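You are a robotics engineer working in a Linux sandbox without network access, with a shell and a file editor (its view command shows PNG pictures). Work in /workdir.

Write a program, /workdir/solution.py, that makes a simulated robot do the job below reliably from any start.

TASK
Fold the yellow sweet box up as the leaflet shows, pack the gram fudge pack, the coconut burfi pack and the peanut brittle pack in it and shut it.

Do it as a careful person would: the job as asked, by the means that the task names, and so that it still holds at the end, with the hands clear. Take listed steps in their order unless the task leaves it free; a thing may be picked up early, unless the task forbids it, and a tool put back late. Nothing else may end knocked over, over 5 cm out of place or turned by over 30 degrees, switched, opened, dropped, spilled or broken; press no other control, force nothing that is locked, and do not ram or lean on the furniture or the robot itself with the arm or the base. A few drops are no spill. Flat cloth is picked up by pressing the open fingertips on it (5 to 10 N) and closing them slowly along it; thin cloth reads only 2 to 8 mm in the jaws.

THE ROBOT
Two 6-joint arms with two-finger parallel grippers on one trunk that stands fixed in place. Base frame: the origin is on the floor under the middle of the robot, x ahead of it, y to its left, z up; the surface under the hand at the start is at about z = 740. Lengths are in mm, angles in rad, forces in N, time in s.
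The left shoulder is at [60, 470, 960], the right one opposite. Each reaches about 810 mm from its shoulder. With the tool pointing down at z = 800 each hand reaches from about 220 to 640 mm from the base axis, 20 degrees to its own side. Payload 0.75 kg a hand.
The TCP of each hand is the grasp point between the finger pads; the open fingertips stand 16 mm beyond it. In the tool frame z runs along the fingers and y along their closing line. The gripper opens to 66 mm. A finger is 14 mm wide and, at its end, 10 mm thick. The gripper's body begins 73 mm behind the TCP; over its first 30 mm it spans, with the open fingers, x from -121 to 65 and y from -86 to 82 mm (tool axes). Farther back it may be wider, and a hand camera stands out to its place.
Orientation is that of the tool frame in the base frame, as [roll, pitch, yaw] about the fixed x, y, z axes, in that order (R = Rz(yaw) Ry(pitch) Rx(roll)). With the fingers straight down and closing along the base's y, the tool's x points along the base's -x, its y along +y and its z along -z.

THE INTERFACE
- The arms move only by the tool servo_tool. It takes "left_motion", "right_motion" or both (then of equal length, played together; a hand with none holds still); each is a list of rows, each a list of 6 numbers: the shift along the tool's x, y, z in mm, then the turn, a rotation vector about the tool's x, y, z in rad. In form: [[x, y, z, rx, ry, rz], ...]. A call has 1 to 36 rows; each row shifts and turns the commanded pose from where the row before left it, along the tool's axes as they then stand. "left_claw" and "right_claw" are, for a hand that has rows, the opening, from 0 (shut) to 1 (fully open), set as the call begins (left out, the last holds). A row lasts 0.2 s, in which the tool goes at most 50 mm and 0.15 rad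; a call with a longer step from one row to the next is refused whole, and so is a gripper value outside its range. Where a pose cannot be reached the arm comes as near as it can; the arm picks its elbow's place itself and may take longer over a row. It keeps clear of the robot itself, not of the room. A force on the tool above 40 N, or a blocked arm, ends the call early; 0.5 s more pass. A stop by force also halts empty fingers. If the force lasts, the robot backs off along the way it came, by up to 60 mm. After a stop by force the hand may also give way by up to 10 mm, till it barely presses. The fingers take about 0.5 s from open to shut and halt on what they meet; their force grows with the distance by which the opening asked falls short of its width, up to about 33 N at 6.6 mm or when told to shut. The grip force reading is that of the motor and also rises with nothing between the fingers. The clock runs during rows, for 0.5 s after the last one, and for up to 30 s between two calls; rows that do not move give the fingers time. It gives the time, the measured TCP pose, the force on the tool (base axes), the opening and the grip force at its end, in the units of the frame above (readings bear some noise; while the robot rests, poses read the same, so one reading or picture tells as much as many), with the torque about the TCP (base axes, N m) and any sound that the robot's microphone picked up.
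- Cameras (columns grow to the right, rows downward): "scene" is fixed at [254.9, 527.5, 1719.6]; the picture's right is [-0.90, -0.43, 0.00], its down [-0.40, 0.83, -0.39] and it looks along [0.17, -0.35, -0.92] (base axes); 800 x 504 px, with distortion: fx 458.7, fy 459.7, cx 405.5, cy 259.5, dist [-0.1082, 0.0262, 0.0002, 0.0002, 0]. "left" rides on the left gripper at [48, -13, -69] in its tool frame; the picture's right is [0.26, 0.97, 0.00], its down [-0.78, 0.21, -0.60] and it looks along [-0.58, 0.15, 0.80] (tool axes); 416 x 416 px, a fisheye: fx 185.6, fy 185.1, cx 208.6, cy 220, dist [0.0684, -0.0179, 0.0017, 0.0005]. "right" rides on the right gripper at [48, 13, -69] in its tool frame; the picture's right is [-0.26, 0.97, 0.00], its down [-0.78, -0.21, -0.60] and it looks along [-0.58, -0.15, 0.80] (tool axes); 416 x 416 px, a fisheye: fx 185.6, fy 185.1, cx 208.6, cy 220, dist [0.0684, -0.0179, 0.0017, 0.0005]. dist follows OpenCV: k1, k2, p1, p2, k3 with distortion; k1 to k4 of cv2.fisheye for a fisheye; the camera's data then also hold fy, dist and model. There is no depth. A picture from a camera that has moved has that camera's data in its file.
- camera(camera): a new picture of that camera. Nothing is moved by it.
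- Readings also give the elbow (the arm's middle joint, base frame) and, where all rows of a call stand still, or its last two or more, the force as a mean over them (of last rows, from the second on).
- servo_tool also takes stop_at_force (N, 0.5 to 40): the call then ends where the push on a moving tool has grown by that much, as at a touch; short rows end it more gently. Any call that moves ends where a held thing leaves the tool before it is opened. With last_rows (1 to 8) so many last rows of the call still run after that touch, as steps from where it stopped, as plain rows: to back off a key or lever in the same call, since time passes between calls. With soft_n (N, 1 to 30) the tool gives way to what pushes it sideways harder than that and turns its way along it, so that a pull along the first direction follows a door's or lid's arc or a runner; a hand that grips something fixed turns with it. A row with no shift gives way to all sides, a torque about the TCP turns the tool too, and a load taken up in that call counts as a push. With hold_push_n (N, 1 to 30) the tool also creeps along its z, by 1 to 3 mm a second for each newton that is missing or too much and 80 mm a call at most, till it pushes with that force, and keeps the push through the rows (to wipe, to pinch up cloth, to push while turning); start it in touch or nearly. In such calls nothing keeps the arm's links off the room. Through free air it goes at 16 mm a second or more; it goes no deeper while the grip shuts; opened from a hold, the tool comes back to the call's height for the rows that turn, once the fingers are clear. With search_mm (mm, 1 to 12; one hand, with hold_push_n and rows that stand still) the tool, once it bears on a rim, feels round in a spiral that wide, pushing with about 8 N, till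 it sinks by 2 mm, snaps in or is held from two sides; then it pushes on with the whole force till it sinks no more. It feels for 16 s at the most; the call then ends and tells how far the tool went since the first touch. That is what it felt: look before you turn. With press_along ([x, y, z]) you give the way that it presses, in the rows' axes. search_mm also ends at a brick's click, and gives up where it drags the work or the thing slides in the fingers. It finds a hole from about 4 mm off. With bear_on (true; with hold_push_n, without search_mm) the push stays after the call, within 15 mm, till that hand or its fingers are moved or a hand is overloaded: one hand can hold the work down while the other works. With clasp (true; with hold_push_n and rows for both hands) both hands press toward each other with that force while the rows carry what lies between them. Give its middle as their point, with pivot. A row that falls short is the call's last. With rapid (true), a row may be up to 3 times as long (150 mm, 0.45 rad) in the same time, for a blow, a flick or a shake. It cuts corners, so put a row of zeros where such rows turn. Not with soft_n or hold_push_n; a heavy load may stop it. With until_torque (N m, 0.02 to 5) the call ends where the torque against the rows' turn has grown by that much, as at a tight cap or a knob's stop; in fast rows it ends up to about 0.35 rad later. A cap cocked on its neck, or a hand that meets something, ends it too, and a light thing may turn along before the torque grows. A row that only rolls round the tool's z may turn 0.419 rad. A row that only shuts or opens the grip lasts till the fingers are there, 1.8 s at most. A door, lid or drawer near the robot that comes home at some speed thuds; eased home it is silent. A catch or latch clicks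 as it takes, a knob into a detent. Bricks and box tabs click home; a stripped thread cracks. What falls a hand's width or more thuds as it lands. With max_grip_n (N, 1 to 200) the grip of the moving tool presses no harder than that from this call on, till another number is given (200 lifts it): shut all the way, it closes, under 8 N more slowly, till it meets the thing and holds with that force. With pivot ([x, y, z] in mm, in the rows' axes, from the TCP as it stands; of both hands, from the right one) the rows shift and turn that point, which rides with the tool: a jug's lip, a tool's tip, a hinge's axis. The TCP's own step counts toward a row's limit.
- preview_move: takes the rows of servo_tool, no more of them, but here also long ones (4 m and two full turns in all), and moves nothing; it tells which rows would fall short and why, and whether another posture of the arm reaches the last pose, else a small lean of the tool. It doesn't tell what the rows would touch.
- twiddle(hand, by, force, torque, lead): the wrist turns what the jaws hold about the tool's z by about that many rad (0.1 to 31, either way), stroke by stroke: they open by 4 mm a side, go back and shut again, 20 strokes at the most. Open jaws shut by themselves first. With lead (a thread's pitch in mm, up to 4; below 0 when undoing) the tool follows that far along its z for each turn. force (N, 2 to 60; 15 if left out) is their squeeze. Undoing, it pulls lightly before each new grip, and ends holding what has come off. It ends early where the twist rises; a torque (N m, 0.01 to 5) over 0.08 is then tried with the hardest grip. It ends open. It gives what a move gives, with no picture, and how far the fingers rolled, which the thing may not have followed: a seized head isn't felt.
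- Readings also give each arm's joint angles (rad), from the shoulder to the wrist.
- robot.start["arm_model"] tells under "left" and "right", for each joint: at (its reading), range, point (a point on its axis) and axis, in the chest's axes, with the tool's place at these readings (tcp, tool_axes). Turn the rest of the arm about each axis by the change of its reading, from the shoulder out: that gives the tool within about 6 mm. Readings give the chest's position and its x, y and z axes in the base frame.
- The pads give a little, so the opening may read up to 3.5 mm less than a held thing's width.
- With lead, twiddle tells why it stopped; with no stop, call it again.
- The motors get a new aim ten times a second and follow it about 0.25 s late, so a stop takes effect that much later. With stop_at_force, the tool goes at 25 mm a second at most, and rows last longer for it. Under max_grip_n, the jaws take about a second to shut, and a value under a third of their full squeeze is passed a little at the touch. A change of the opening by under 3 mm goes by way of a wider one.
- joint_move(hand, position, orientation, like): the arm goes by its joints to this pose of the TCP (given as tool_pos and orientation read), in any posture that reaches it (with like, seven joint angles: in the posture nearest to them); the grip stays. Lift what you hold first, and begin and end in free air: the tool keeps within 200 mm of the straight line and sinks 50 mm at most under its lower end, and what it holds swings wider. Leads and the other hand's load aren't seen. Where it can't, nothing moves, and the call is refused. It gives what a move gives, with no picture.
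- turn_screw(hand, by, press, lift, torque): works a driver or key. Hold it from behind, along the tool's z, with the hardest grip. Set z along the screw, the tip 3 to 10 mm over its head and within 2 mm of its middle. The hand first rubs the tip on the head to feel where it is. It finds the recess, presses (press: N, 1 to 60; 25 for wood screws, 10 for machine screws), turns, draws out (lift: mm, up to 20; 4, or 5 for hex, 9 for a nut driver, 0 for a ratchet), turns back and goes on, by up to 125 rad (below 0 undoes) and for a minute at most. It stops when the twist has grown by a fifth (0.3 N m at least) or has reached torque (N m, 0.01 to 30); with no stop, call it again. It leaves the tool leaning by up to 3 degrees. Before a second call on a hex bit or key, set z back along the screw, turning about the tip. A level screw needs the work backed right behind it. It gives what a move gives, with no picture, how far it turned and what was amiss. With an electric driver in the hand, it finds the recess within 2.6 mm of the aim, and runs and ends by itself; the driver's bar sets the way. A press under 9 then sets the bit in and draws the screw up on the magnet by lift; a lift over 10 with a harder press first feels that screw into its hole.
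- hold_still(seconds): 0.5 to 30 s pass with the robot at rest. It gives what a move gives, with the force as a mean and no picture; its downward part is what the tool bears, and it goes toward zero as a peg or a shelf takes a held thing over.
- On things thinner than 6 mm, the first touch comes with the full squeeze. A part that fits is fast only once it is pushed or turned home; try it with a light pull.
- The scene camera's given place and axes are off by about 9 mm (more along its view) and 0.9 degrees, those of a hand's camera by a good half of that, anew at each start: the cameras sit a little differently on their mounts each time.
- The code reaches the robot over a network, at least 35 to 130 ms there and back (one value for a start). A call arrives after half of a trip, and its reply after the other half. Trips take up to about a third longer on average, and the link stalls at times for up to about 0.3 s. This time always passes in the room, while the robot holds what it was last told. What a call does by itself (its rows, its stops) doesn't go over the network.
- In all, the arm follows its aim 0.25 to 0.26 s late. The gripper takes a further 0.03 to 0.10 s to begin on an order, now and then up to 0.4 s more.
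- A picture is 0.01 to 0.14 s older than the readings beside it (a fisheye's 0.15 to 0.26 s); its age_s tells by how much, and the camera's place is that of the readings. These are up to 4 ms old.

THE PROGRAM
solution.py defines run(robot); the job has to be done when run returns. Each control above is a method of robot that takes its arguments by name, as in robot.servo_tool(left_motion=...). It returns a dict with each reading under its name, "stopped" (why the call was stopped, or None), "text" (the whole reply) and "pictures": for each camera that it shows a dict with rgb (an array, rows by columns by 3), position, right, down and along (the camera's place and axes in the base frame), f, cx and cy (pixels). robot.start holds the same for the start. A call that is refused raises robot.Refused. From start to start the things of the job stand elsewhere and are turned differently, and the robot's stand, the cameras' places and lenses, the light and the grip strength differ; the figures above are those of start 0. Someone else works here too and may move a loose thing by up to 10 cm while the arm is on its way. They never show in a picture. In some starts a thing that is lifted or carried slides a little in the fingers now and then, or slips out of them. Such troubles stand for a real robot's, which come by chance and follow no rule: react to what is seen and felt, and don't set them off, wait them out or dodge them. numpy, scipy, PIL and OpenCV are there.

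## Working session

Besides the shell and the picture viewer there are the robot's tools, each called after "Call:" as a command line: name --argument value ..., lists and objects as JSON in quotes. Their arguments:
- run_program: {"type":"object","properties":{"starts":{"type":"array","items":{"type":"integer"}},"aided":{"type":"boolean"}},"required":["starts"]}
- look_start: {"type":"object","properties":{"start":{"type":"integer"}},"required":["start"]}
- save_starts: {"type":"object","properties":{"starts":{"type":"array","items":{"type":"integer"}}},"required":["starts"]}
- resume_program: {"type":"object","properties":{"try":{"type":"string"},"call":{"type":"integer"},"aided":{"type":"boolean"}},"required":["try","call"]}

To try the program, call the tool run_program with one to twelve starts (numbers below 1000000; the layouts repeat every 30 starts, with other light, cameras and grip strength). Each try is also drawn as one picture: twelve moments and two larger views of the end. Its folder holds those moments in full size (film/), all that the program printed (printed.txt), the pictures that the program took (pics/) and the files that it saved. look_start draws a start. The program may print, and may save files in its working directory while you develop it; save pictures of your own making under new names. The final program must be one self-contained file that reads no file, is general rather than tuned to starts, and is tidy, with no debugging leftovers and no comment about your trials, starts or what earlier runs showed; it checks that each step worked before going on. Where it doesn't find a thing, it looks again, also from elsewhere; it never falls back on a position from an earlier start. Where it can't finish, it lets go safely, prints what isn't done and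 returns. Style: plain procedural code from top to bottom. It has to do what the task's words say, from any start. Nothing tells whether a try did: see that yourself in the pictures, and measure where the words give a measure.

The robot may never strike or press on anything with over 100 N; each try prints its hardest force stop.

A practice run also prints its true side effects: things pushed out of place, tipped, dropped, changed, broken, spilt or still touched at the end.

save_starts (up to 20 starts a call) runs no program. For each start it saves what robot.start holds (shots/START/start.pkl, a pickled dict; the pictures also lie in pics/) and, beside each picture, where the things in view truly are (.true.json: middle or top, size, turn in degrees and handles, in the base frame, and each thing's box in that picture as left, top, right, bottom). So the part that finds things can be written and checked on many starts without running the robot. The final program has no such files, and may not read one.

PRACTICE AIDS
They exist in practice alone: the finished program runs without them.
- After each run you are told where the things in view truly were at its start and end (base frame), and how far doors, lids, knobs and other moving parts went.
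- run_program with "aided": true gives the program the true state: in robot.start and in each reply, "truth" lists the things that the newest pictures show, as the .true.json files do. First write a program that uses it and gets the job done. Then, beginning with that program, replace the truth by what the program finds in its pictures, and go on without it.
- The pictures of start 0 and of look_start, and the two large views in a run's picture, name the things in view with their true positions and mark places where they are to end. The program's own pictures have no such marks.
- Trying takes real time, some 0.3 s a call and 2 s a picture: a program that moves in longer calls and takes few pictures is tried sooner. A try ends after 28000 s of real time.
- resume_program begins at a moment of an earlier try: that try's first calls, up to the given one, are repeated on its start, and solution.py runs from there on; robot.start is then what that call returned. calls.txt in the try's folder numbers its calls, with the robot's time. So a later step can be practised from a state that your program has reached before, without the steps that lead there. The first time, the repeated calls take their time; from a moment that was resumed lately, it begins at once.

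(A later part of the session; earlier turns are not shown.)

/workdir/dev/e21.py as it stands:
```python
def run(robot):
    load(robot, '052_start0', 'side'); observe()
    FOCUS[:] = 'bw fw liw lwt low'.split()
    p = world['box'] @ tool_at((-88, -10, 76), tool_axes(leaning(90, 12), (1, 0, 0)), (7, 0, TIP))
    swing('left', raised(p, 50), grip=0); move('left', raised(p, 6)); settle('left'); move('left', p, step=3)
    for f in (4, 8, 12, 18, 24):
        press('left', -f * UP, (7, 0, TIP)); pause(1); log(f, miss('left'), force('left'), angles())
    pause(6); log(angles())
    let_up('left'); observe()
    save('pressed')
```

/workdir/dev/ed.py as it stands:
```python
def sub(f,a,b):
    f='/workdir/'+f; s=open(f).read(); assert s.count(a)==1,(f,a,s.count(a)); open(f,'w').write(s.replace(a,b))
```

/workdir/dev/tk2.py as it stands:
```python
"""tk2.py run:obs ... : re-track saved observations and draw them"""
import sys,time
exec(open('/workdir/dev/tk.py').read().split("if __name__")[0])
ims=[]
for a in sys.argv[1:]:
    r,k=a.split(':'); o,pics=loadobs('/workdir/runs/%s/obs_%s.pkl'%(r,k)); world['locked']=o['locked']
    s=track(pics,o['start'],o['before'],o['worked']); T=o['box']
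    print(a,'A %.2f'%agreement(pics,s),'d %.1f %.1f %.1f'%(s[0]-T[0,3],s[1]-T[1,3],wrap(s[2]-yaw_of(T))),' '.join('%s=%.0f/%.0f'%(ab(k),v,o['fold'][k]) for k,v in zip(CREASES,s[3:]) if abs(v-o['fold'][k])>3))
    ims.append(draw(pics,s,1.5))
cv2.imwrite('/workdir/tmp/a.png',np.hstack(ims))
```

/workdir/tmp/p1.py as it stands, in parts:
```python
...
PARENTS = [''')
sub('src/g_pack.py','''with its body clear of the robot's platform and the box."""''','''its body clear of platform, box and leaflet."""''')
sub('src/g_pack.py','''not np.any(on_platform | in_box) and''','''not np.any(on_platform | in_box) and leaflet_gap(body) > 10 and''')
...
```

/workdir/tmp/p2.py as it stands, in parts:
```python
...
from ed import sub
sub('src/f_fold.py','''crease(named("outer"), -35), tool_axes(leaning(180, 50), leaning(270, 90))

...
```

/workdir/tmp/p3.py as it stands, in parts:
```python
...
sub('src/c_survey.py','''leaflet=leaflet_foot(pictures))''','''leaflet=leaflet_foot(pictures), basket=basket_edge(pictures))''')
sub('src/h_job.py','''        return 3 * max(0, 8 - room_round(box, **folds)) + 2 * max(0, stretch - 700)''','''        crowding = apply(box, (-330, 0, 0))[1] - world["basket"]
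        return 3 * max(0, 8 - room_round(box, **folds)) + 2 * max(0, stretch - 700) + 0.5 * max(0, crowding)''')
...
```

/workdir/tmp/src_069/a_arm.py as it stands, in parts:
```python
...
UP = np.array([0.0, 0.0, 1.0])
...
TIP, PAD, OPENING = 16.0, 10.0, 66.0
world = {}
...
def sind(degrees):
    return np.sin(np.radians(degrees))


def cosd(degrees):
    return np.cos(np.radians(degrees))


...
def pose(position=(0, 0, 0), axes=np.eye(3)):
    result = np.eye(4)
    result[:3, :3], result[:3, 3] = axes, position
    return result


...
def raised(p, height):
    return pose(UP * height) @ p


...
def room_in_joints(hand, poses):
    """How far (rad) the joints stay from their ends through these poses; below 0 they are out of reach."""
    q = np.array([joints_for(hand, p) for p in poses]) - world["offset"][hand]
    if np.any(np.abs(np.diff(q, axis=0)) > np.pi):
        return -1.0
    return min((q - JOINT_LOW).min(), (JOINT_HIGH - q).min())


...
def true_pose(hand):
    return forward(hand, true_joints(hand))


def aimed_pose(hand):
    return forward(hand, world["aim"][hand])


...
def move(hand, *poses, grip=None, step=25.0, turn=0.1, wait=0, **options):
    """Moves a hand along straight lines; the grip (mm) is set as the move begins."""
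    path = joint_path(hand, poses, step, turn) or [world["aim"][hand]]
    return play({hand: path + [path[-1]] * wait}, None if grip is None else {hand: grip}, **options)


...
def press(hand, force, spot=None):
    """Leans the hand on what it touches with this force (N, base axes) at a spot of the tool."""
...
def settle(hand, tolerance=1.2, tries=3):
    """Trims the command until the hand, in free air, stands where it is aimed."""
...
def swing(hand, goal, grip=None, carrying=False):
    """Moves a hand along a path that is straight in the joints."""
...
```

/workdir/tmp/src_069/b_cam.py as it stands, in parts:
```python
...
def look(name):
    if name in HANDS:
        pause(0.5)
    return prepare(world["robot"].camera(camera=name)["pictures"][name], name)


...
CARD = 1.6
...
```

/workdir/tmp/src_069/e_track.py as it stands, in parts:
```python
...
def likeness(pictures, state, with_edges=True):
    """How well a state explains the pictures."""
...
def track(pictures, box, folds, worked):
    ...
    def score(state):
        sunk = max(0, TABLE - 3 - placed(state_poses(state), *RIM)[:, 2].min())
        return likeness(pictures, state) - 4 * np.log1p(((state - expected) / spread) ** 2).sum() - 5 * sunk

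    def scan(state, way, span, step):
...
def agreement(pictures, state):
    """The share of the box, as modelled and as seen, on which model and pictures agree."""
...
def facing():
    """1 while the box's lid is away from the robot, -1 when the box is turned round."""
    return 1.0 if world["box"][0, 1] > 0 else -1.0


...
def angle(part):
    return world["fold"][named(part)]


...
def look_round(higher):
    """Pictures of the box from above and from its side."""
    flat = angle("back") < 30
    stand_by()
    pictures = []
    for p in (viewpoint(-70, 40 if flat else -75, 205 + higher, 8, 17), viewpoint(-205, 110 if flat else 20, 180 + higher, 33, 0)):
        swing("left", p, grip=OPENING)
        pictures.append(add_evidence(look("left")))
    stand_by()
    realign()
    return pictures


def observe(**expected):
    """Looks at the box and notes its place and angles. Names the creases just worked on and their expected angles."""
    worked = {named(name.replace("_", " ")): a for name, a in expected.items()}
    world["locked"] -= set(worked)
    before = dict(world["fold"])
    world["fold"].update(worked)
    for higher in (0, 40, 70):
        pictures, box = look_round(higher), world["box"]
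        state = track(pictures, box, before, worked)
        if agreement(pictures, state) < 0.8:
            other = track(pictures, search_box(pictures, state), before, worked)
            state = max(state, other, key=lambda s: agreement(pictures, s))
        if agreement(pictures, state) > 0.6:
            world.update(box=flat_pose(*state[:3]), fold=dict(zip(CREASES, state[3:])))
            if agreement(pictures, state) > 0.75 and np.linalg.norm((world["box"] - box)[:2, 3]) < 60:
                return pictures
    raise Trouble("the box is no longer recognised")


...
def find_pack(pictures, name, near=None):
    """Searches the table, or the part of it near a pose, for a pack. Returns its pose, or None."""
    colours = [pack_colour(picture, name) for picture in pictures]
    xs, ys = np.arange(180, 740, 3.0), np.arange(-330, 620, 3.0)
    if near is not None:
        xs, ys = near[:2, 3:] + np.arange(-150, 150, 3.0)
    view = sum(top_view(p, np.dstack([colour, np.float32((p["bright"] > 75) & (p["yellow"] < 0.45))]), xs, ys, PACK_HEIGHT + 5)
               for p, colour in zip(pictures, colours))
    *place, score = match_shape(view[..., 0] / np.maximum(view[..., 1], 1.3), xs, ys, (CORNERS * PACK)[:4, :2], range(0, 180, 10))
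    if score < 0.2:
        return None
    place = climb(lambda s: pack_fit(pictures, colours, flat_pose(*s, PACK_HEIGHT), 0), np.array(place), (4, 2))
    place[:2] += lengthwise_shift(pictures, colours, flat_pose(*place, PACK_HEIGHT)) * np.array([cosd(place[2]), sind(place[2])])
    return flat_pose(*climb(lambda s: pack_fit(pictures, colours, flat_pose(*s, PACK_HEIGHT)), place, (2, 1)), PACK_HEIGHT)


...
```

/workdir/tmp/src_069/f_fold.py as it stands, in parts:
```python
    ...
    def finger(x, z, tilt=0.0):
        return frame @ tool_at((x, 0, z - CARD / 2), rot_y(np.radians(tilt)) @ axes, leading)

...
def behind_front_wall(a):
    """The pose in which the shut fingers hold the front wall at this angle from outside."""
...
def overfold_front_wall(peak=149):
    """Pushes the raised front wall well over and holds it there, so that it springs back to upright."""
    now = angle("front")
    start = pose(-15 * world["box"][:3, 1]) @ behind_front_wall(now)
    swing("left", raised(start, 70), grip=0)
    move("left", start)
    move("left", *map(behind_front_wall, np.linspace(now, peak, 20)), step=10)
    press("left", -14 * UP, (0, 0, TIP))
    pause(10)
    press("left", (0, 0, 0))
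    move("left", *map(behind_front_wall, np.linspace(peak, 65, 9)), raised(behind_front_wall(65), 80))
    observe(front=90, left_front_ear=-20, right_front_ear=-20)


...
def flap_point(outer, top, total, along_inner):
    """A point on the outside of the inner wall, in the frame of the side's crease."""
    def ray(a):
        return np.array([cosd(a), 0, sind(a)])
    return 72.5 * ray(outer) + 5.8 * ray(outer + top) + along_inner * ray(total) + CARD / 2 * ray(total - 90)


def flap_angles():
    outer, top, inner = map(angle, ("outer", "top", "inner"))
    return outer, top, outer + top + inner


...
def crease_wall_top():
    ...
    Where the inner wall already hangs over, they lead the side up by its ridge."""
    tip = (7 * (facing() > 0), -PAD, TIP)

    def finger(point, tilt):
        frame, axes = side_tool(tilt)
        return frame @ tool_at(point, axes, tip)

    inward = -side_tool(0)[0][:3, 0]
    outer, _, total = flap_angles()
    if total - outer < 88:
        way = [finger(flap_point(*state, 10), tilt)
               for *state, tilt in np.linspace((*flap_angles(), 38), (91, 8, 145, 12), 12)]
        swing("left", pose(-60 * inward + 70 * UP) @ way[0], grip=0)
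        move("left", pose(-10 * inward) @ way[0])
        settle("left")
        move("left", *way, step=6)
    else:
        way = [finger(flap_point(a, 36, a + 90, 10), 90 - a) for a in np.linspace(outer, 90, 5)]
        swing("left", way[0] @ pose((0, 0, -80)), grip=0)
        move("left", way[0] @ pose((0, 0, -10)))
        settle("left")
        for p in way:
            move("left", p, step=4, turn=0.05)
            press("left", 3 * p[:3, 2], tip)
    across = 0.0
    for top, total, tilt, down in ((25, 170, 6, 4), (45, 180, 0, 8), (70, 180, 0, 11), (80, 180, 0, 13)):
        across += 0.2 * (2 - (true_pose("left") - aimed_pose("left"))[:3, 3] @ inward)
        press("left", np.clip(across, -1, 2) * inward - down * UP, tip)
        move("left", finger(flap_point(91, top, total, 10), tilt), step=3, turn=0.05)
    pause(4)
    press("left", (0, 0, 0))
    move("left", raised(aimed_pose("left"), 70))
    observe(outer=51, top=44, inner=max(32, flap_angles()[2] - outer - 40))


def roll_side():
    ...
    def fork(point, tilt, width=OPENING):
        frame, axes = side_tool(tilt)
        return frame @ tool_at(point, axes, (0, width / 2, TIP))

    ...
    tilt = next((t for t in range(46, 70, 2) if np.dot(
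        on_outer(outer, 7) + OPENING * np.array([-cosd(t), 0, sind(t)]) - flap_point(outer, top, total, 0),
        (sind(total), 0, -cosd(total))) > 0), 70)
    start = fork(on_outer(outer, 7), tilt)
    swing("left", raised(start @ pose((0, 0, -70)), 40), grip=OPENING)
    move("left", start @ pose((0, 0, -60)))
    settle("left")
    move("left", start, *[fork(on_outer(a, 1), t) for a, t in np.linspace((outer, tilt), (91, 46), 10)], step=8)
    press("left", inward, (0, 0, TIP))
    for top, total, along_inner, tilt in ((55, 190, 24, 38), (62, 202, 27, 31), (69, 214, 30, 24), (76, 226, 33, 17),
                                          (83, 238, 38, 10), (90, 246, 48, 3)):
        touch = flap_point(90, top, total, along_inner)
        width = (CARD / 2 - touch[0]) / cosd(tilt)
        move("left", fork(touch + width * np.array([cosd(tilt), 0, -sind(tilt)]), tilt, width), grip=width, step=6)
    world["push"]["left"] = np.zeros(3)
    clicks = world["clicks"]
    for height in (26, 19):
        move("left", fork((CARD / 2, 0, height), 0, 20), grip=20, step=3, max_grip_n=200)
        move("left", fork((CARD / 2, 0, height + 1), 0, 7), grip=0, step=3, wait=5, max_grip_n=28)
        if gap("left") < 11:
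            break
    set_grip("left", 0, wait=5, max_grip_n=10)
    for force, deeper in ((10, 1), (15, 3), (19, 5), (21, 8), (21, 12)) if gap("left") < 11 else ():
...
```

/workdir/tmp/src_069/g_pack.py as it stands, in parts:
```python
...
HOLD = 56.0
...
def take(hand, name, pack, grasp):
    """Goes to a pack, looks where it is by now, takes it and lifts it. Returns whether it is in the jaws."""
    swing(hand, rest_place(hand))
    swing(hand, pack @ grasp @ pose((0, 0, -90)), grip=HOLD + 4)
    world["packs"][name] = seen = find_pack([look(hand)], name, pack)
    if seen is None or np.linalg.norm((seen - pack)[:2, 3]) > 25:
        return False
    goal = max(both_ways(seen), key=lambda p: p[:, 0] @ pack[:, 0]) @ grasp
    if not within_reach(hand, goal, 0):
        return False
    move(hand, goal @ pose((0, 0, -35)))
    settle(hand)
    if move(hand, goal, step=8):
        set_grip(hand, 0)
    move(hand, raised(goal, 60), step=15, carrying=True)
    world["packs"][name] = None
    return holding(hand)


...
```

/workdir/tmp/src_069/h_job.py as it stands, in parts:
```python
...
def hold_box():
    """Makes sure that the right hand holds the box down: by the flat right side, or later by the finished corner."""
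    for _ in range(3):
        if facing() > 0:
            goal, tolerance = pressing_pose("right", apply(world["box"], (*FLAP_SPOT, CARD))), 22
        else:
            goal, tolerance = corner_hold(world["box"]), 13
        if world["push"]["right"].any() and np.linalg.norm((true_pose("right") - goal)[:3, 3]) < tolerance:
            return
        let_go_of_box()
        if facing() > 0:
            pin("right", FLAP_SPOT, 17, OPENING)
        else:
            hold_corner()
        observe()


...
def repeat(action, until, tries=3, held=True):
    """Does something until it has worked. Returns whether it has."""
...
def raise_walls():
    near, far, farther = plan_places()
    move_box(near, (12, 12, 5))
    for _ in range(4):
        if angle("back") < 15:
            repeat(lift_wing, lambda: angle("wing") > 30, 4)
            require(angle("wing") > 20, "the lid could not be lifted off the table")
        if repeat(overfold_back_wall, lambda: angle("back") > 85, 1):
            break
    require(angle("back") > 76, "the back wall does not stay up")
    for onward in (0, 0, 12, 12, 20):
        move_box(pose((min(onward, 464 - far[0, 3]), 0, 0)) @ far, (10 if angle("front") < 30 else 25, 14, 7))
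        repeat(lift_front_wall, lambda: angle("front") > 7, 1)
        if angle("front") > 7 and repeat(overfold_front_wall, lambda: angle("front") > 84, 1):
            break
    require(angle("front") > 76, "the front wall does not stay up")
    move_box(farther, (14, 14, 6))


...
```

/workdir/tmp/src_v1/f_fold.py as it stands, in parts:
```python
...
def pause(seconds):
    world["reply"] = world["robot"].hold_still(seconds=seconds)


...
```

```bash
cd /workdir; cat > /tmp/ed1.py <<'E'
exec(open('dev/ed.py').read())
F='src/f_fold.py'
sub(F,'''        way = [finger(flap_point(a, 36, a + 90, 10), 90 - a) for a in np.linspace(outer, 90, 5)]
        swing("left", way[0] @ pose((0, 0, -80)), grip=0)
        move("left", way[0] @ pose((0, 0, -10)))
        settle("left")
        for p in way:
            move("left", p, step=4, turn=0.05)
            press("left", 3 * p[:3, 2], tip)
    across = 0.0
    for top, total, tilt, down in ((25, 170, 6, 4), (45, 180, 0, 8), (70, 180, 0, 11), (80, 180, 0, 13)):
        across += 0.2 * (2 - (true_pose("left") - aimed_pose("left"))[:3, 3] @ inward)
''','''        angles = np.linspace(outer, 91, 9)
        way = [finger(flap_point(a, 50, a + 92, 9), 98 - a) for a in angles]
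        swing("left", way[0] @ pose((0, 0, -80)), grip=0)
        move("left", way[0] @ pose((0, 0, -10)))
        settle("left")
        move("left", way[0], step=4)
        for a, p in zip(angles, way):
            world["push"]["left"], world["spot"]["left"] = 7 * (cosd(a) * inward - sind(a) * UP) + inward, np.array(tip)
            move("left", p, step=4, turn=0.05, parts=2)
        stages, across = stages[1:], 1.0
    for top, total, tilt, down in stages:
        miss = (true_pose("left") - aimed_pose("left"))[:3, 3]
        if down > 13 and miss[2] < -0.5:
            break
        across += 0.2 * (2 - miss @ inward)
''')
sub(F,'''    outer, _, total = flap_angles()
    if total - outer < 88:
''','''    outer, _, total = flap_angles()
    stages, across = [(25, 170, 6, 4), (45, 180, 0, 8), (70, 180, 0, 11), (80, 180, 0, 13), (85, 180, 0, 16)], 0.0
    if total - outer < 92:
''')
sub(F,'''    pause(4)
    press("left", (0, 0, 0))
    move("left", raised(aimed_pose("left"), 70))''','''    pause(6)
    press("left", (0, 0, 0))
    move("left", raised(aimed_pose("left"), 70))''')
sub(F,'''    press("left", inward, (0, 0, TIP))
    for top, total, along_inner, tilt in ((55, 190, 24, 38), (62, 202, 27, 31), (69, 214, 30, 24), (76, 226, 33, 17),
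                                          (83, 238, 38, 10), (90, 246, 48, 3)):
        touch = flap_point(90, top, total, along_inner)
        width = (CARD / 2 - touch[0]) / cosd(tilt)
        move("left", fork(touch + width * np.array([cosd(tilt), 0, -sind(tilt)]), tilt, width), grip=width, step=6)
''','''    press("left", 0.5 * inward, (0, 0, TIP))
    last = (58, 46, OPENING)
    for top, total, along_inner, tilt in ((55, 190, 24, 38), (62, 202, 27, 31), (69, 214, 30, 24), (76, 226, 33, 17),
                                          (83, 238, 38, 10), (90, 246, 48, 3)):
        touch = flap_point(90, top, total, along_inner)
        width = (CARD / 2 - touch[0]) / cosd(tilt)
        stage = (touch[2] - width * sind(tilt), tilt, width)
        for height, tilt, width in np.linspace(last, stage, int((last[2] - width) / 5) + 2)[1:]:
            move("left", fork((CARD / 2, 0, height), tilt, width), grip=width, step=6)
        last = stage
''')
sub(F,'''    move("left", start)
    move("left", *map(behind_front_wall, np.linspace(now, peak, 20)), step=10)
''','''    move("left", start)
    settle("left")
    world["push"]["left"] = np.interp(now, (10, 20), (1.5, 0)) * world["box"][:3, 1]
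    way = [behind_front_wall(a) for a in np.linspace(now, peak, 20)]
    if move("left", *way[:5], step=10):
        world["push"]["left"] = np.zeros(3)
        move("left", *way[5:], step=10)
''')
H='src/h_job.py'
sub(H,'''        if facing() > 0:
            repeat(nudge_front_wall, lambda: angle("front") > 86, 1)
        repeat(crease_wall_top, stands, 1)
''','''        repeat(nudge_front_wall, lambda: facing() < 0 or angle("front") > 87.5, 1)
        repeat(crease_wall_top, stands, 1)
        repeat(nudge_front_wall, lambda: facing() < 0 or angle("front") > 87.5, 1)
''')
sub(H,'''        repeat(lift_front_wall, lambda: angle("front") > 7, 1)
''','''        repeat(lift_front_wall, lambda: angle("front") > 15, 1)
''')
T='src/e_track.py'
sub(T,'''        return likeness(pictures, state) - 4 * np.log1p(((state - expected) / spread) ** 2).sum() - 5 * sunk
''','''        bent_back = max(0, -50 - state[3:].min())
        return likeness(pictures, state) - 4 * np.log1p(((state - expected) / spread) ** 2).sum() - 5 * (sunk + bent_back)
''')
sub(T,'''    for higher in (0, 40, 70):
        pictures, box''','''    for higher, enough in ((0, 0.75), (40, 0.72), (70, 0.65)):
        pictures, box''')
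sub(T,'''agreement(pictures, state) > 0.75 and np''','''agreement(pictures, state) > enough and np''')
sub(T,'''    if score < 0.2:
''','''    if score < (0.2 if near is None else 0.15):
''')
G='src/g_pack.py'
sub(G,'''    swing(hand, pack @ grasp @ pose((0, 0, -90)), grip=HOLD + 4)
    world["packs"][name] = seen = find_pack([look(hand)], name, pack)
''','''    pictures = []
    for view in (aside_view(pack @ grasp), pack @ grasp @ pose((0, 0, -90))):
        if room_in_joints(hand, [view]) > 0:
            swing(hand, view, grip=HOLD + 4)
            pictures.append(look(hand))
    world["packs"][name] = seen = find_pack(pictures, name, pack)
''')
E
python3 /tmp/ed1.py; grep -n "def look" -A22 src/b_cam.py; grep -n "def park" -B12 -A14 src/c_survey.py
```

```text
50:def look(name):
51-    if name in HANDS:
52-        pause(0.5)
53-    return prepare(world["robot"].camera(camera=name)["pictures"][name], name)
54-
55-
56-def camera_of(picture):
57-    name = picture["name"]
58-    if name == "scene":
59-        return world["mount"][name]
60-    return forward(name, picture["joints"][name] + world["offset"][name]) @ world["mount"][name]
61-
62-
63-def nudged(p, change):
64-    return pose(p[:3, 3] + change[:3], rotation(change[3:6]) @ p[:3, :3])
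65-
66-
67-def image_normals(picture, camera, points, tangents, outward):
68-    """The pixels of edge points and the edges' outward normals in the picture."""
69-    pixels = project(picture, camera, points)
70-    along = project(picture, camera, points + 0.5 * tangents) - pixels
71-    normals = np.stack([along[:, 1], -along[:, 0]], -1) / (np.linalg.norm(along, axis=1, keepdims=True) + 1e-9)
72-    sign = ((project(picture, camera, points + 0.5 * outward) - pixels) * normals).sum(1)
10-    heading = heading_from(hand, position)
11-    return pose(position, tool_axes(leaning(heading, tilt), leaning(heading + 90, 90)))
12-
13-
14-def heading_from(hand, point):
15-    return np.degrees(np.arctan2(*(np.asarray(point)[:2] - world["shoulder"][hand][:2])[::-1]))
16-
17-
18-def distance_from(hand, point):
19-    return np.linalg.norm(np.asarray(point)[:2] - world["shoulder"][hand][:2])
20-
21-
22:def park(hand):
23-    for _ in range(3):
24-        if swing(hand, downward(hand, PARK[hand]), grip=OPENING):
25-            return
26-
27-
28-def survey_poses(hand, count):
29-    """Poses that differ widely in every joint and from which the hand's camera sees the blank."""
30-    middle = apply(flat_pose(*world["place"]), (0, 40, 0))
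31-    low, high = {"left": ((290, -150, 110), (500, 170, 190)), "right": ((280, -330, 120), (450, -60, 190))}[hand]
32-    random, options = np.random.default_rng(0), []
33-    while len(options) < 150:
34-        position = random.uniform(low, high) + [0, middle[1], TABLE]
35-        along = leaning(random.uniform(0, 360), random.uniform(0, 40 if hand == "left" else 50))
36-        p = pose(position, tool_axes(along, leaning(random.uniform(0, 360), 90)))
```

```bash
cd /workdir; cat > /tmp/ed2.py <<'E'
exec(open('dev/ed.py').read())
G='src/g_pack.py'
sub(G,'''    pictures = []
    for view in (aside_view(pack @ grasp), pack @ grasp @ pose((0, 0, -90))):
        if room_in_joints(hand, [view]) > 0:
            swing(hand, view, grip=HOLD + 4)
            pictures.append(look(hand))
''','''    pictures, before = [], pack @ grasp @ pose((0, 0, -90))
    for view in (pose((0, -45, 25)) @ before, before):
        if view is before or room_in_joints(hand, [view]) > 0:
            swing(hand, view, grip=HOLD + 4)
            pictures.append(look(hand))
''')
sub(G,'''    """Goes to a pack, looks where it is by now, takes it and lifts it. Returns whether it is in the jaws."""''','''    """Goes to a pack, looks where it is by now (twice, for the glare) and lifts it. Returns whether it is in the jaws."""''')
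E
python3 /tmp/ed2.py; python3 dev/tk2.py 069_start27:37; cat dev/dryall; cat dev/e64.py; sed -n 1,60p dev/dry.py
```

```text
069_start27:37 A 0.82 d -1.2 -0.0 -1.0 lid=5/0 lt=91/96 li=90/84 rt=90/94
#!/bin/bash
cd /workdir; export OMP_NUM_THREADS=1 OPENBLAS_NUM_THREADS=1
python3 dev/dry.py ${1:-$(seq -s, 1 15)} $3 > tmp/d1.txt 2>&1 &  python3 dev/dry.py ${2:-$(seq -s, 16 29)} $3 > tmp/d2.txt 2>&1; wait
cat tmp/d1.txt tmp/d2.txt | grep -vFf tmp/d0.txt | sed 's/c(360 210 65) c(400 340 -65)//; s/rows [0-9]* obs [0-9]*//' | cut -c1-250

SAB = [([466.9, 362.8, 1013.9], 1), ([349.5, 230.3, 1046.3], 1), ([335.2, 250.8, 1068.8], 1), ([368.8, 432.8, 1066.1], -1), ([366.1, 201.9, 993.2], -1)]
real_ct = crease_wall_top
def crease_wall_top():
    here = np.array(world['robot'].start['left_tool_pos'])
    for p, side in SAB:
        if np.abs(here - p).max() < 1 and side == facing() and not DEV.get('sab'):
            DEV['sab'] = 1; log('  SABOTAGE'); return
    real_ct()
"""kinematic dry run over the layouts: dry.py [starts]"""
import sys, pickle, traceback, glob, collections, numpy as np
src=''.join(open(f).read() for f in sorted(glob.glob('/workdir/src/[a-y]_*.py')))
G={'__name__':'dry'}; exec(compile(src,'solution.py','exec'),G)
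globals().update({k:v for k,v in G.items() if k!='__name__'})
L=pickle.load(open('/workdir/tmp/layouts.pkl','rb'))
w0,_,_=pickle.load(open('/workdir/runs/010_start0/ck_cal.pkl','rb'))
FEET={s:round((f-635)/50)*50+(630 if s==3 else 635) for s,f in pickle.load(open('/workdir/tmp/feet.pkl','rb')).items()}; FEET[24]=685
BLUE=pickle.load(open('/workdir/tmp/blue.pkl','rb'))
SKIP=('run','<module>','<lambda>','repeat','move','fold_box','<dictcomp>')
def where(): return '>'.join([f.name for f in traceback.extract_stack() if f.filename=='solution.py' and f.name not in SKIP][-3:])
def grid(x,y,z): return np.array(np.meshgrid(x,y,z)).reshape(3,-1).T
OPEN={}; REP=collections.defaultdict(dict); S={}
def body(hand):
    sy=-13 if hand=='left' else 13
    return {'rail':grid([-20,20],np.linspace(-86,86,9),[-103,-73]),'fish':grid([40,65],[sy-20,sy,sy+20],[-105,-70]),'d405':grid([-121,-105,-90,-75,-60,-40],[-25,0,25],[-130,-100,-75]),'finger':np.array([(x,y*(OPEN[hand]/2+5+0.3*(16-z)),z) for x in (-7,7) for y in (-1,1) for z in (16,-10,-40)]),'motor':grid([-30,30],[-35,35],[-230,-200,-160,-120])}
DIST=[cv2.distanceTransform(np.uint8(CHART!=i),cv2.DIST_L2,3) for i in range(len(NAMES))]
def panel_dist(P,poses):
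    best=(999,None)
    for i,T in enumerate(poses):
        Q=apply(inverse(T),P); ij=np.clip(Q[:,:2]+350.5,0,699).astype(int)
        best=min(best,(np.hypot(DIST[i][ij[:,0],ij[:,1]],Q[:,2]).min(),NAMES[i]))
    return best
def parts_of(h,q):
    p,el,wr=arm_points(h,q); parts={n:apply(p,v) for n,v in body(h).items()}
    parts['forearm']=np.array([el+(wr-el)*t+d for t in np.linspace(0,1,9) for d in 30*np.vstack([np.eye(3),-np.eye(3)])])
    return parts
def play(paths,grips=None,parts=1,carrying=False,**k):
    OPEN.update(grips or {}); wh=where()
    poses=panel_poses(world['box'],[world['fold'][n] for n in CREASES])
    for h,path in paths.items():
        S['rows']+=len(path)
        for i in list(range(0,len(path),2))+[len(path)-1]:
            q=path[i]; o=[x for x in HANDS if x!=h][0]
            O=np.vstack(list(parts_of(o,paths[o][min(i,len(paths[o])-1)] if o in paths else world['aim'][o]).values()))
            for n,P in parts_of(h,q).items():
                on=np.any([np.all(np.abs(apply(inverse(k),P)[:,:2])<(60,35),1) for k in S['packs'].values()],0) if n!='finger' or 'take' not in wh else 0
                z=(P[:,2]-np.where(P[:,0]<190,833,740+22*on)).min()
                oo=np.linalg.norm(P[:,None]-O,axis=2).min(); checks=[(n+'/other',oo,25),(n+'/leaflet',leaflet_gap(np.vstack([P[P[:,1]<480],[0,0,740]])),15),(n+'/bluetray',np.min(np.where(P[:,1]>BLUE[S['s']],P[:,2]-790,99)),10)]
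                if n!='finger' or wh.endswith('swing'):
                    d,pn=panel_dist(P,poses); checks+=[(n+'/ground',z,12)]+[(n+'/'+pn,d,10)]*('slide' not in wh and 'carry' not in wh)
                for key,val,lim in checks:
                    if val<lim: r=REP[h[0],wh,key]; r[S['s']]=min(r.get(S['s'],99),round(float(val)))
        q=np.array(path); room=min((q-JOINT_LOW).min(),(JOINT_HIGH-q).min())
        if room<0.03: r=REP[h[0],wh,'room']; r[S['s']]=min(r.get(S['s'],99),round(100*room))
        world['aim'][h]=path[-1]
    return True
def press(hand,force,spot=None):
    world['push'][hand]=np.asarray(force,float)
    if spot is not None: world['spot'][hand]=np.asarray(spot,float)
def observe(**expected):
    worked={named(k.replace('_',' ')):a for k,a in expected.items()}
    if 'overfold_back' in where(): worked['back']=89
    if where().endswith('seat_side'): world['clicks']+=1
    if where().endswith('lift_front_wall'): world['box']=pose((15,0,0))@world['box']@pose(axes=rot_z(np.radians(-3)))
    if len(sys.argv)>2 and sys.argv[2]=='n':
        if where().endswith('fold_in') and facing()>0 and 'left front ear' in worked: worked.update(back=79,front=84)
        if where().endswith('carry_box') and facing()>0: worked.update({'left wing':80,'right wing':80,'back':89})
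    world['fold'].update(worked); S['obs']+=1; S['seq'].append(where().split('>')[-1]+('(%.0f %.0f %.0f)'%(*world['box'][:2,3],yaw_of(world['box'])) if 'slide' in where() or 'carry' in where() else ''))
    return G['look_round'](0)
```

```bash
cd /workdir; export OMP_NUM_THREADS=1; (python3 dev/dry.py 24,6 n > tmp/d1.txt 2>&1 & python3 dev/dry.py 16,29 n > tmp/d2.txt 2>&1; wait); cat tmp/d1.txt tmp/d2.txt | grep -vFf tmp/d0.txt | cut -c1-250 | head -40; ./b dev/e64.py; rm -rf tmp/src_070; cp -r src tmp/src_070
```

```text
24 ok rows 4295 obs 36 s(328 320 -87) s(440 320 -87) c(360 210 65) c(400 340 -65) b(320 40) b(320 40)
6 ok rows 4482 obs 37 s(328 310 -87) s(440 310 -87) c(360 210 65) c(400 340 -65) b(320 40) b(320 60) b(320 60)
r move_box>slide_toward>slide fish/ground min 1 n 1 [24]
r move_box>slide_toward>slide room min 2 n 1 [24]
r hold_box>pin>set_down fish/ground min 9 n 1 [24]
l fold_side>fold_in fish/ground min 10 n 1 [24]
l put_in>take>swing d405/other min 25 n 2 [24, 6]
r slide_toward>pin>set_down room min 0 n 1 [6]
16 ok rows 4352 obs 36 s(338 305 -87) s(456 305 -87) c(360 210 65) c(400 340 -65) b(358 40) b(358 40) b(358 40)
29 ok rows 4397 obs 36 s(338 310 -87) s(456 310 -87) c(360 210 65) c(400 340 -65) b(378 80) b(358 80) b(358 40)
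l raise_walls>overfold_back_wall>lead_back_wall d405/bluetray min 9 n 1 [16]
l fold_side>fold_in fish/ground min 10 n 2 [16, 29]
l put_in>take>swing d405/other min 18 n 2 [16, 29]
r slide_toward>pin>set_down room min 0 n 1 [29]
r move_box>slide_toward>slide room min 1 n 1 [29]
l pack_box>bring_nearer>take room min 3 n 1 [29]
l bring_nearer>take>set_grip room min 3 n 1 [29]
```

```bash
cd /workdir; sed -i 's/for view in (pose((0, -45, 25)) @ before, before):/for view in (pose((0, -45 * SIDE[hand], 25)) @ before, before):/' src/g_pack.py; export OMP_NUM_THREADS=1; (python3 dev/dry.py 24 n > tmp/d1.txt 2>&1 & python3 dev/dry.py 29 n > tmp/d2.txt 2>&1; wait); cat tmp/d1.txt tmp/d2.txt | grep -vFf tmp/d0.txt | grep -E "take|ok"| cut -c1-250 | head -40; ./b dev/e64.py; rm -rf tmp/src_070; cp -r src tmp/src_070
```

```text
24 ok rows 4296 obs 36 s(328 320 -87) s(440 320 -87) c(360 210 65) c(400 340 -65) b(320 40) b(320 40)
29 ok rows 4393 obs 36 s(338 310 -87) s(456 310 -87) c(360 210 65) c(400 340 -65) b(378 80) b(358 80) b(358 40)
l pack_box>bring_nearer>take room min 3 n 1 [29]
l bring_nearer>take>set_grip room min 3 n 1 [29]
```

Call:
run_program --starts '[29,58,41,45,53,54,36,55,40,46,2,5]' --aided true

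```text
start 29: the program ran to its end; ended at 2043 s after 1081 calls; force stops 0; side effects: none; picture: runs/070_start29/film.png
truly, at the start (base frame, mm): yellow sweet box middle [401.0, 309.0, 741.0], turned -76.0 degrees; gram fudge pack middle [587.0, -8.0, 753.0], turned 128.0 degrees; yellow sweet box inside top [405.0, 310.0, 742.0], turned -76.0 degrees; coconut burfi pack middle [527.0, -52.0, 753.0], turned 123.0 degrees; peanut brittle pack middle [466.0, -96.0, 753.0], turned 127.0 degrees; small steel tray middle [527.0, -52.0, 744.0], turned 126.0 degrees; yellow sweet box left outer wall middle [370.0, 439.0, 741.0], turned to 0.0 degrees (shut 90.0, open 0.0); yellow sweet box left back ear middle [466.0, 450.0, 741.0], turned to 0.0 degrees (shut 90.0, open 0.0); yellow sweet box back wall middle [496.0, 332.0, 741.0], turned to -0.0 degrees (shut 90.0, open 0.0); yellow sweet box left wall top middle [361.0, 477.0, 741.0], turned to 0.0 degrees (shut 90.0, open 0.0); yellow sweet box right inner wall middle [451.0, 104.0, 741.0], turned to 0.0 degrees (shut 90.0, open 0.0); yellow sweet box left front ear middle [279.0, 405.0, 741.0], turned to -0.0 degrees (shut 90.0, open 0.0); yellow sweet box left inner wall middle [352.0, 514.0, 741.0], turned to 0.0 degrees (shut 90.0, open 0.0); yellow sweet box front wall middle [307.0, 286.0, 741.0], turned to 0.0 degrees (shut 90.0, open 0.0); yellow sweet box right wall top middle [442.0, 141.0, 741.0], turned to 0.0 degrees (shut 90.0, open 0.0); yellow sweet box right front ear middle [336.0, 168.0, 741.0], turned to -0.0 degrees (shut 90.0, open 0.0)
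truly, at the end (base frame, mm): yellow sweet box left wall top middle [358.0, 435.0, 813.0], turned to 95.1 degrees (shut 90.0, open 0.0); yellow sweet box left outer wall middle [357.0, 438.0, 778.0], turned to 89.7 degrees (shut 90.0, open 0.0); yellow sweet box left inner wall middle [359.0, 432.0, 778.0], turned to 84.3 degrees (shut 90.0, open 0.0); yellow sweet box left lid wing middle [362.0, 427.0, 784.0], turned to 93.3 degrees (shut 90.0, open 0.0); orange t-shirt middle [439.0, 812.0, 778.0]; small steel tray middle [527.0, -52.0, 744.0], turned 126.0 degrees; yellow sweet box lid middle [392.0, 347.0, 812.0], turned to 91.0 degrees (shut 90.0, open 0.0); yellow sweet box tuck flap middle [337.0, 326.0, 776.0], turned to 88.5 degrees (shut 90.0, open 0.0); yellow sweet box front wall middle [332.0, 324.0, 777.0], turned to 85.2 degrees (shut 90.0, open 0.0); yellow sweet box back wall middle [449.0, 369.0, 778.0], turned to 91.1 degrees (shut 90.0, open 0.0); blue plastic basin middle [545.0, 807.0, 765.0], turned -90.0 degrees
truly, parts that move: yellow sweet box left outer wall turns from 90 (shut) to 0 (open) degrees: 0 at the start, 0 to 92.5 on the way, 89.7 at the end; yellow sweet box left back ear turns from 90 (shut) to 0 (open) degrees: 0 at the start, -52.2 to 155.3 on the way, 89.6 at the end; yellow sweet box back wall turns from 90 (shut) to 0 (open) degrees: -0 at the start, -0 to 91.1 on the way, 91.1 at the end; yellow sweet box left wall top turns from 90 (shut) to 0 (open) degrees: 0 at the start, -0.2 to 95.6 on the way, 95.1 at the end; yellow sweet box right inner wall turns from 90 (shut) to 0 (open) degrees: 0 at the start, 0 to 109.6 on the way, 86.1 at the end; yellow sweet box left front ear turns from 90 (shut) to 0 (open) degrees: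 -0 at the start, -9.3 to 149 on the way, 89.5 at the end; yellow sweet box left inner wall turns from 90 (shut) to 0 (open) degrees: 0 at the start, 0 to 110.6 on the way, 84.3 at the end; yellow sweet box front wall turns from 90 (shut) to 0 (open) degrees: 0 at the start, -0.1 to 142.6 on the way, 85.2 at the end

start 58: the program ran to its end; ended at 1824 s after 969 calls; force stops 0; side effects: none; picture: runs/070_start58/film.png
truly, at the start (base frame, mm): yellow sweet box middle [342.0, 204.0, 741.0], turned -71.0 degrees; gram fudge pack middle [558.0, -57.0, 753.0], turned 117.0 degrees; yellow sweet box inside top [345.0, 205.0, 742.0], turned -71.0 degrees; coconut burfi pack middle [489.0, -88.0, 753.0], turned 112.0 degrees; peanut brittle pack middle [421.0, -119.0, 753.0], turned 116.0 degrees; yellow sweet box right inner wall middle [410.0, 5.0, 741.0], turned to 0.0 degrees (shut 90.0, open 0.0); yellow sweet box right wall top middle [398.0, 41.0, 741.0], turned to 0.0 degrees (shut 90.0, open 0.0); yellow sweet box right front ear middle [290.0, 58.0, 741.0], turned to -0.0 degrees (shut 90.0, open 0.0); small steel tray middle [489.0, -88.0, 744.0], turned 115.0 degrees; yellow sweet box right outer wall middle [385.0, 78.0, 741.0], turned to 0.0 degrees (shut 90.0, open 0.0); yellow sweet box front wall middle [250.0, 172.0, 741.0], turned to 0.0 degrees (shut 90.0, open 0.0); yellow sweet box right back ear middle [472.0, 120.0, 741.0], turned to 0.0 degrees (shut 90.0, open 0.0); yellow sweet box left front ear middle [211.0, 288.0, 741.0], turned to -0.0 degrees (shut 90.0, open 0.0); yellow sweet box back wall middle [434.0, 236.0, 741.0], turned to -0.0 degrees (shut 90.0, open 0.0); yellow sweet box left outer wall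 middle [298.0, 330.0, 741.0], turned to -0.0 degrees (shut 90.0, open 0.0); yellow sweet box left wall top middle [285.0, 367.0, 741.0], turned to 0.0 degrees (shut 90.0, open 0.0)
truly, at the end (base frame, mm): orange t-shirt middle [339.0, 762.0, 778.0]; yellow sweet box left wall top middle [359.0, 434.0, 814.0], turned to 94.7 degrees (shut 90.0, open 0.0); yellow sweet box left outer wall middle [358.0, 436.0, 778.0], turned to 89.7 degrees (shut 90.0, open 0.0); yellow sweet box left lid wing middle [363.0, 427.0, 784.0], turned to 89.2 degrees (shut 90.0, open 0.0); yellow sweet box left inner wall middle [361.0, 431.0, 778.0], turned to 84.7 degrees (shut 90.0, open 0.0); small steel tray middle [489.0, -88.0, 744.0], turned 115.0 degrees; blue plastic basin middle [445.0, 757.0, 765.0], turned -90.0 degrees; yellow sweet box lid middle [396.0, 347.0, 812.0], turned to 91.1 degrees (shut 90.0, open 0.0); checked towel middle [543.0, 765.0, 769.0]; yellow sweet box tuck flap middle [342.0, 323.0, 776.0], turned to 88.5 degrees (shut 90.0, open 0.0); yellow sweet box front wall middle [337.0, 321.0, 777.0], turned to 85.0 degrees (shut 90.0, open 0.0); yellow sweet box back wall middle [452.0, 370.0, 778.0], turned to 91.0 degrees (shut 90.0, open 0.0)
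truly, parts that move: yellow sweet box right inner wall turns from 90 (shut) to 0 (open) degrees: 0 at the start, 0 to 109.2 on the way, 85.8 at the end; yellow sweet box right wall top turns from 90 (shut) to 0 (open) degrees: 0 at the start, -0.4 to 95.8 on the way, 93.6 at the end; yellow sweet box right front ear turns from 90 (shut) to 0 (open) degrees: -0 at the start, -18.8 to 165 on the way, 89.6 at the end; yellow sweet box right outer wall turns from 90 (shut) to 0 (open) degrees: 0 at the start, -2.4 to 90.7 on the way, 89.6 at the end; yellow sweet box front wall turns from 90 (shut) to 0 (open) degrees: 0 at the start, 0 to 146.5 on the way, 85 at the end; yellow sweet box right back ear turns from 90 (shut) to 0 (open) degrees: 0 at the start, -66.8 to 150.1 on the way, 89.5 at the end; yellow sweet box left front ear turns from 90 (shut) to 0 (open) degrees: -0 at the start, -18.8 to 151.4 on the way, 89.5 at the end; yellow sweet box back wall turns from 90 (shut) to 0 (open) degrees: -0 at the start, -0.1 to 136 on the way, 91 at the end

start 41: the program ran to its end; ended at 1803 s after 947 calls; force stops 1, the hardest at 40 N; side effects: none; picture: runs/070_start41/film.png
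truly, at the start (base frame, mm): yellow sweet box middle [307.0, 236.0, 741.0], turned -101.0 degrees; gram fudge pack middle [560.0, -67.0, 753.0], turned 75.0 degrees; yellow sweet box inside top [311.0, 235.0, 742.0], turned -101.0 degrees; coconut burfi pack middle [489.0, -45.0, 753.0], turned 70.0 degrees; peanut brittle pack middle [417.0, -23.0, 753.0], turned 74.0 degrees; yellow sweet box left lid wing middle [520.0, 310.0, 741.0], turned to 0.0 degrees (shut 90.0, open 0.0); yellow sweet box left back ear middle [425.0, 337.0, 741.0], turned to 0.0 degrees (shut 90.0, open 0.0); yellow sweet box lid middle [497.0, 198.0, 741.0], turned to -0.0 degrees (shut 90.0, open 0.0); yellow sweet box back wall middle [403.0, 217.0, 741.0], turned to -0.0 degrees (shut 90.0, open 0.0); yellow sweet box left outer wall middle [333.0, 367.0, 741.0], turned to -0.0 degrees (shut 90.0, open 0.0); yellow sweet box left wall top middle [341.0, 405.0, 741.0], turned to 0.0 degrees (shut 90.0, open 0.0); yellow sweet box tuck flap middle [588.0, 180.0, 741.0], turned to -0.0 degrees (shut 90.0, open 0.0); yellow sweet box left inner wall middle [349.0, 443.0, 741.0], turned to 0.0 degrees (shut 90.0, open 0.0); yellow sweet box right inner wall middle [265.0, 29.0, 741.0], turned to 0.0 degrees (shut 90.0, open 0.0); small steel tray middle [489.0, -45.0, 744.0], turned 73.0 degrees; yellow sweet box right wall top middle [273.0, 67.0, 741.0], turned to 0.0 degrees (shut 90.0, open 0.0)
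truly, at the end (base frame, mm): yellow sweet box middle [428.0, 369.0, 741.0], turned -63.0 degrees; orange t-shirt middle [339.0, 812.0, 778.0]; yellow sweet box left wall top middle [386.0, 453.0, 813.0], turned to 95.1 degrees (shut 90.0, open 0.0); yellow sweet box left outer wall middle [384.0, 455.0, 778.0], turned to 89.7 degrees (shut 90.0, open 0.0); yellow sweet box left lid wing middle [390.0, 446.0, 784.0], turned to 91.5 degrees (shut 90.0, open 0.0); yellow sweet box left inner wall middle [387.0, 450.0, 778.0], turned to 84.3 degrees (shut 90.0, open 0.0); small steel tray middle [503.0, -52.0, 744.0], turned 70.0 degrees; blue plastic basin middle [445.0, 807.0, 765.0], turned -90.0 degrees; yellow sweet box lid middle [428.0, 369.0, 812.0], turned to 91.0 degrees (shut 90.0, open 0.0); yellow sweet box front wall middle [371.0, 340.0, 777.0], turned to 85.6 degrees (shut 90.0, open 0.0); yellow sweet box tuck flap middle [375.0, 342.0, 776.0], turned to 88.6 degrees (shut 90.0, open 0.0); yellow sweet box back wall middle [482.0, 396.0, 778.0], turned to 91.1 degrees (shut 90.0, open 0.0); checked towel middle [543.0, 815.0, 769.0]
truly, parts that move: yellow sweet box left lid wing turns from 90 (shut) to 0 (open) degrees: 0 at the start, -42.4 to 154.9 on the way, 91.5 at the end; yellow sweet box left back ear turns from 90 (shut) to 0 (open) degrees: 0 at the start, -69.3 to 143.9 on the way, 89.6 at the end; yellow sweet box lid turns from 90 (shut) to 0 (open) degrees: -0 at the start, -38 to 91.1 on the way, 91 at the end; yellow sweet box back wall turns from 90 (shut) to 0 (open) degrees: -0 at the start, -0 to 91.1 on the way, 91.1 at the end; yellow sweet box left outer wall turns from 90 (shut) to 0 (open) degrees: -0 at the start, -0.4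 to 90.4 on the way, 89.7 at the end; yellow sweet box left wall top turns from 90 (shut) to 0 (open) degrees: 0 at the start, -0.2 to 98.7 on the way, 95.1 at the end; yellow sweet box tuck flap turns from 90 (shut) to 0 (open) degrees: -0 at the start, -0 to 121.5 on the way, 88.6 at the end; yellow sweet box left inner wall turns from 90 (shut) to 0 (open) degrees: 0 at the start, 0 to 109.3 on the way, 84.3 at the end

start 45: the program ran to its end; ended at 1888 s after 969 calls; force stops 1, the hardest at 40 N; side effects: none; picture: runs/070_start45/film.png
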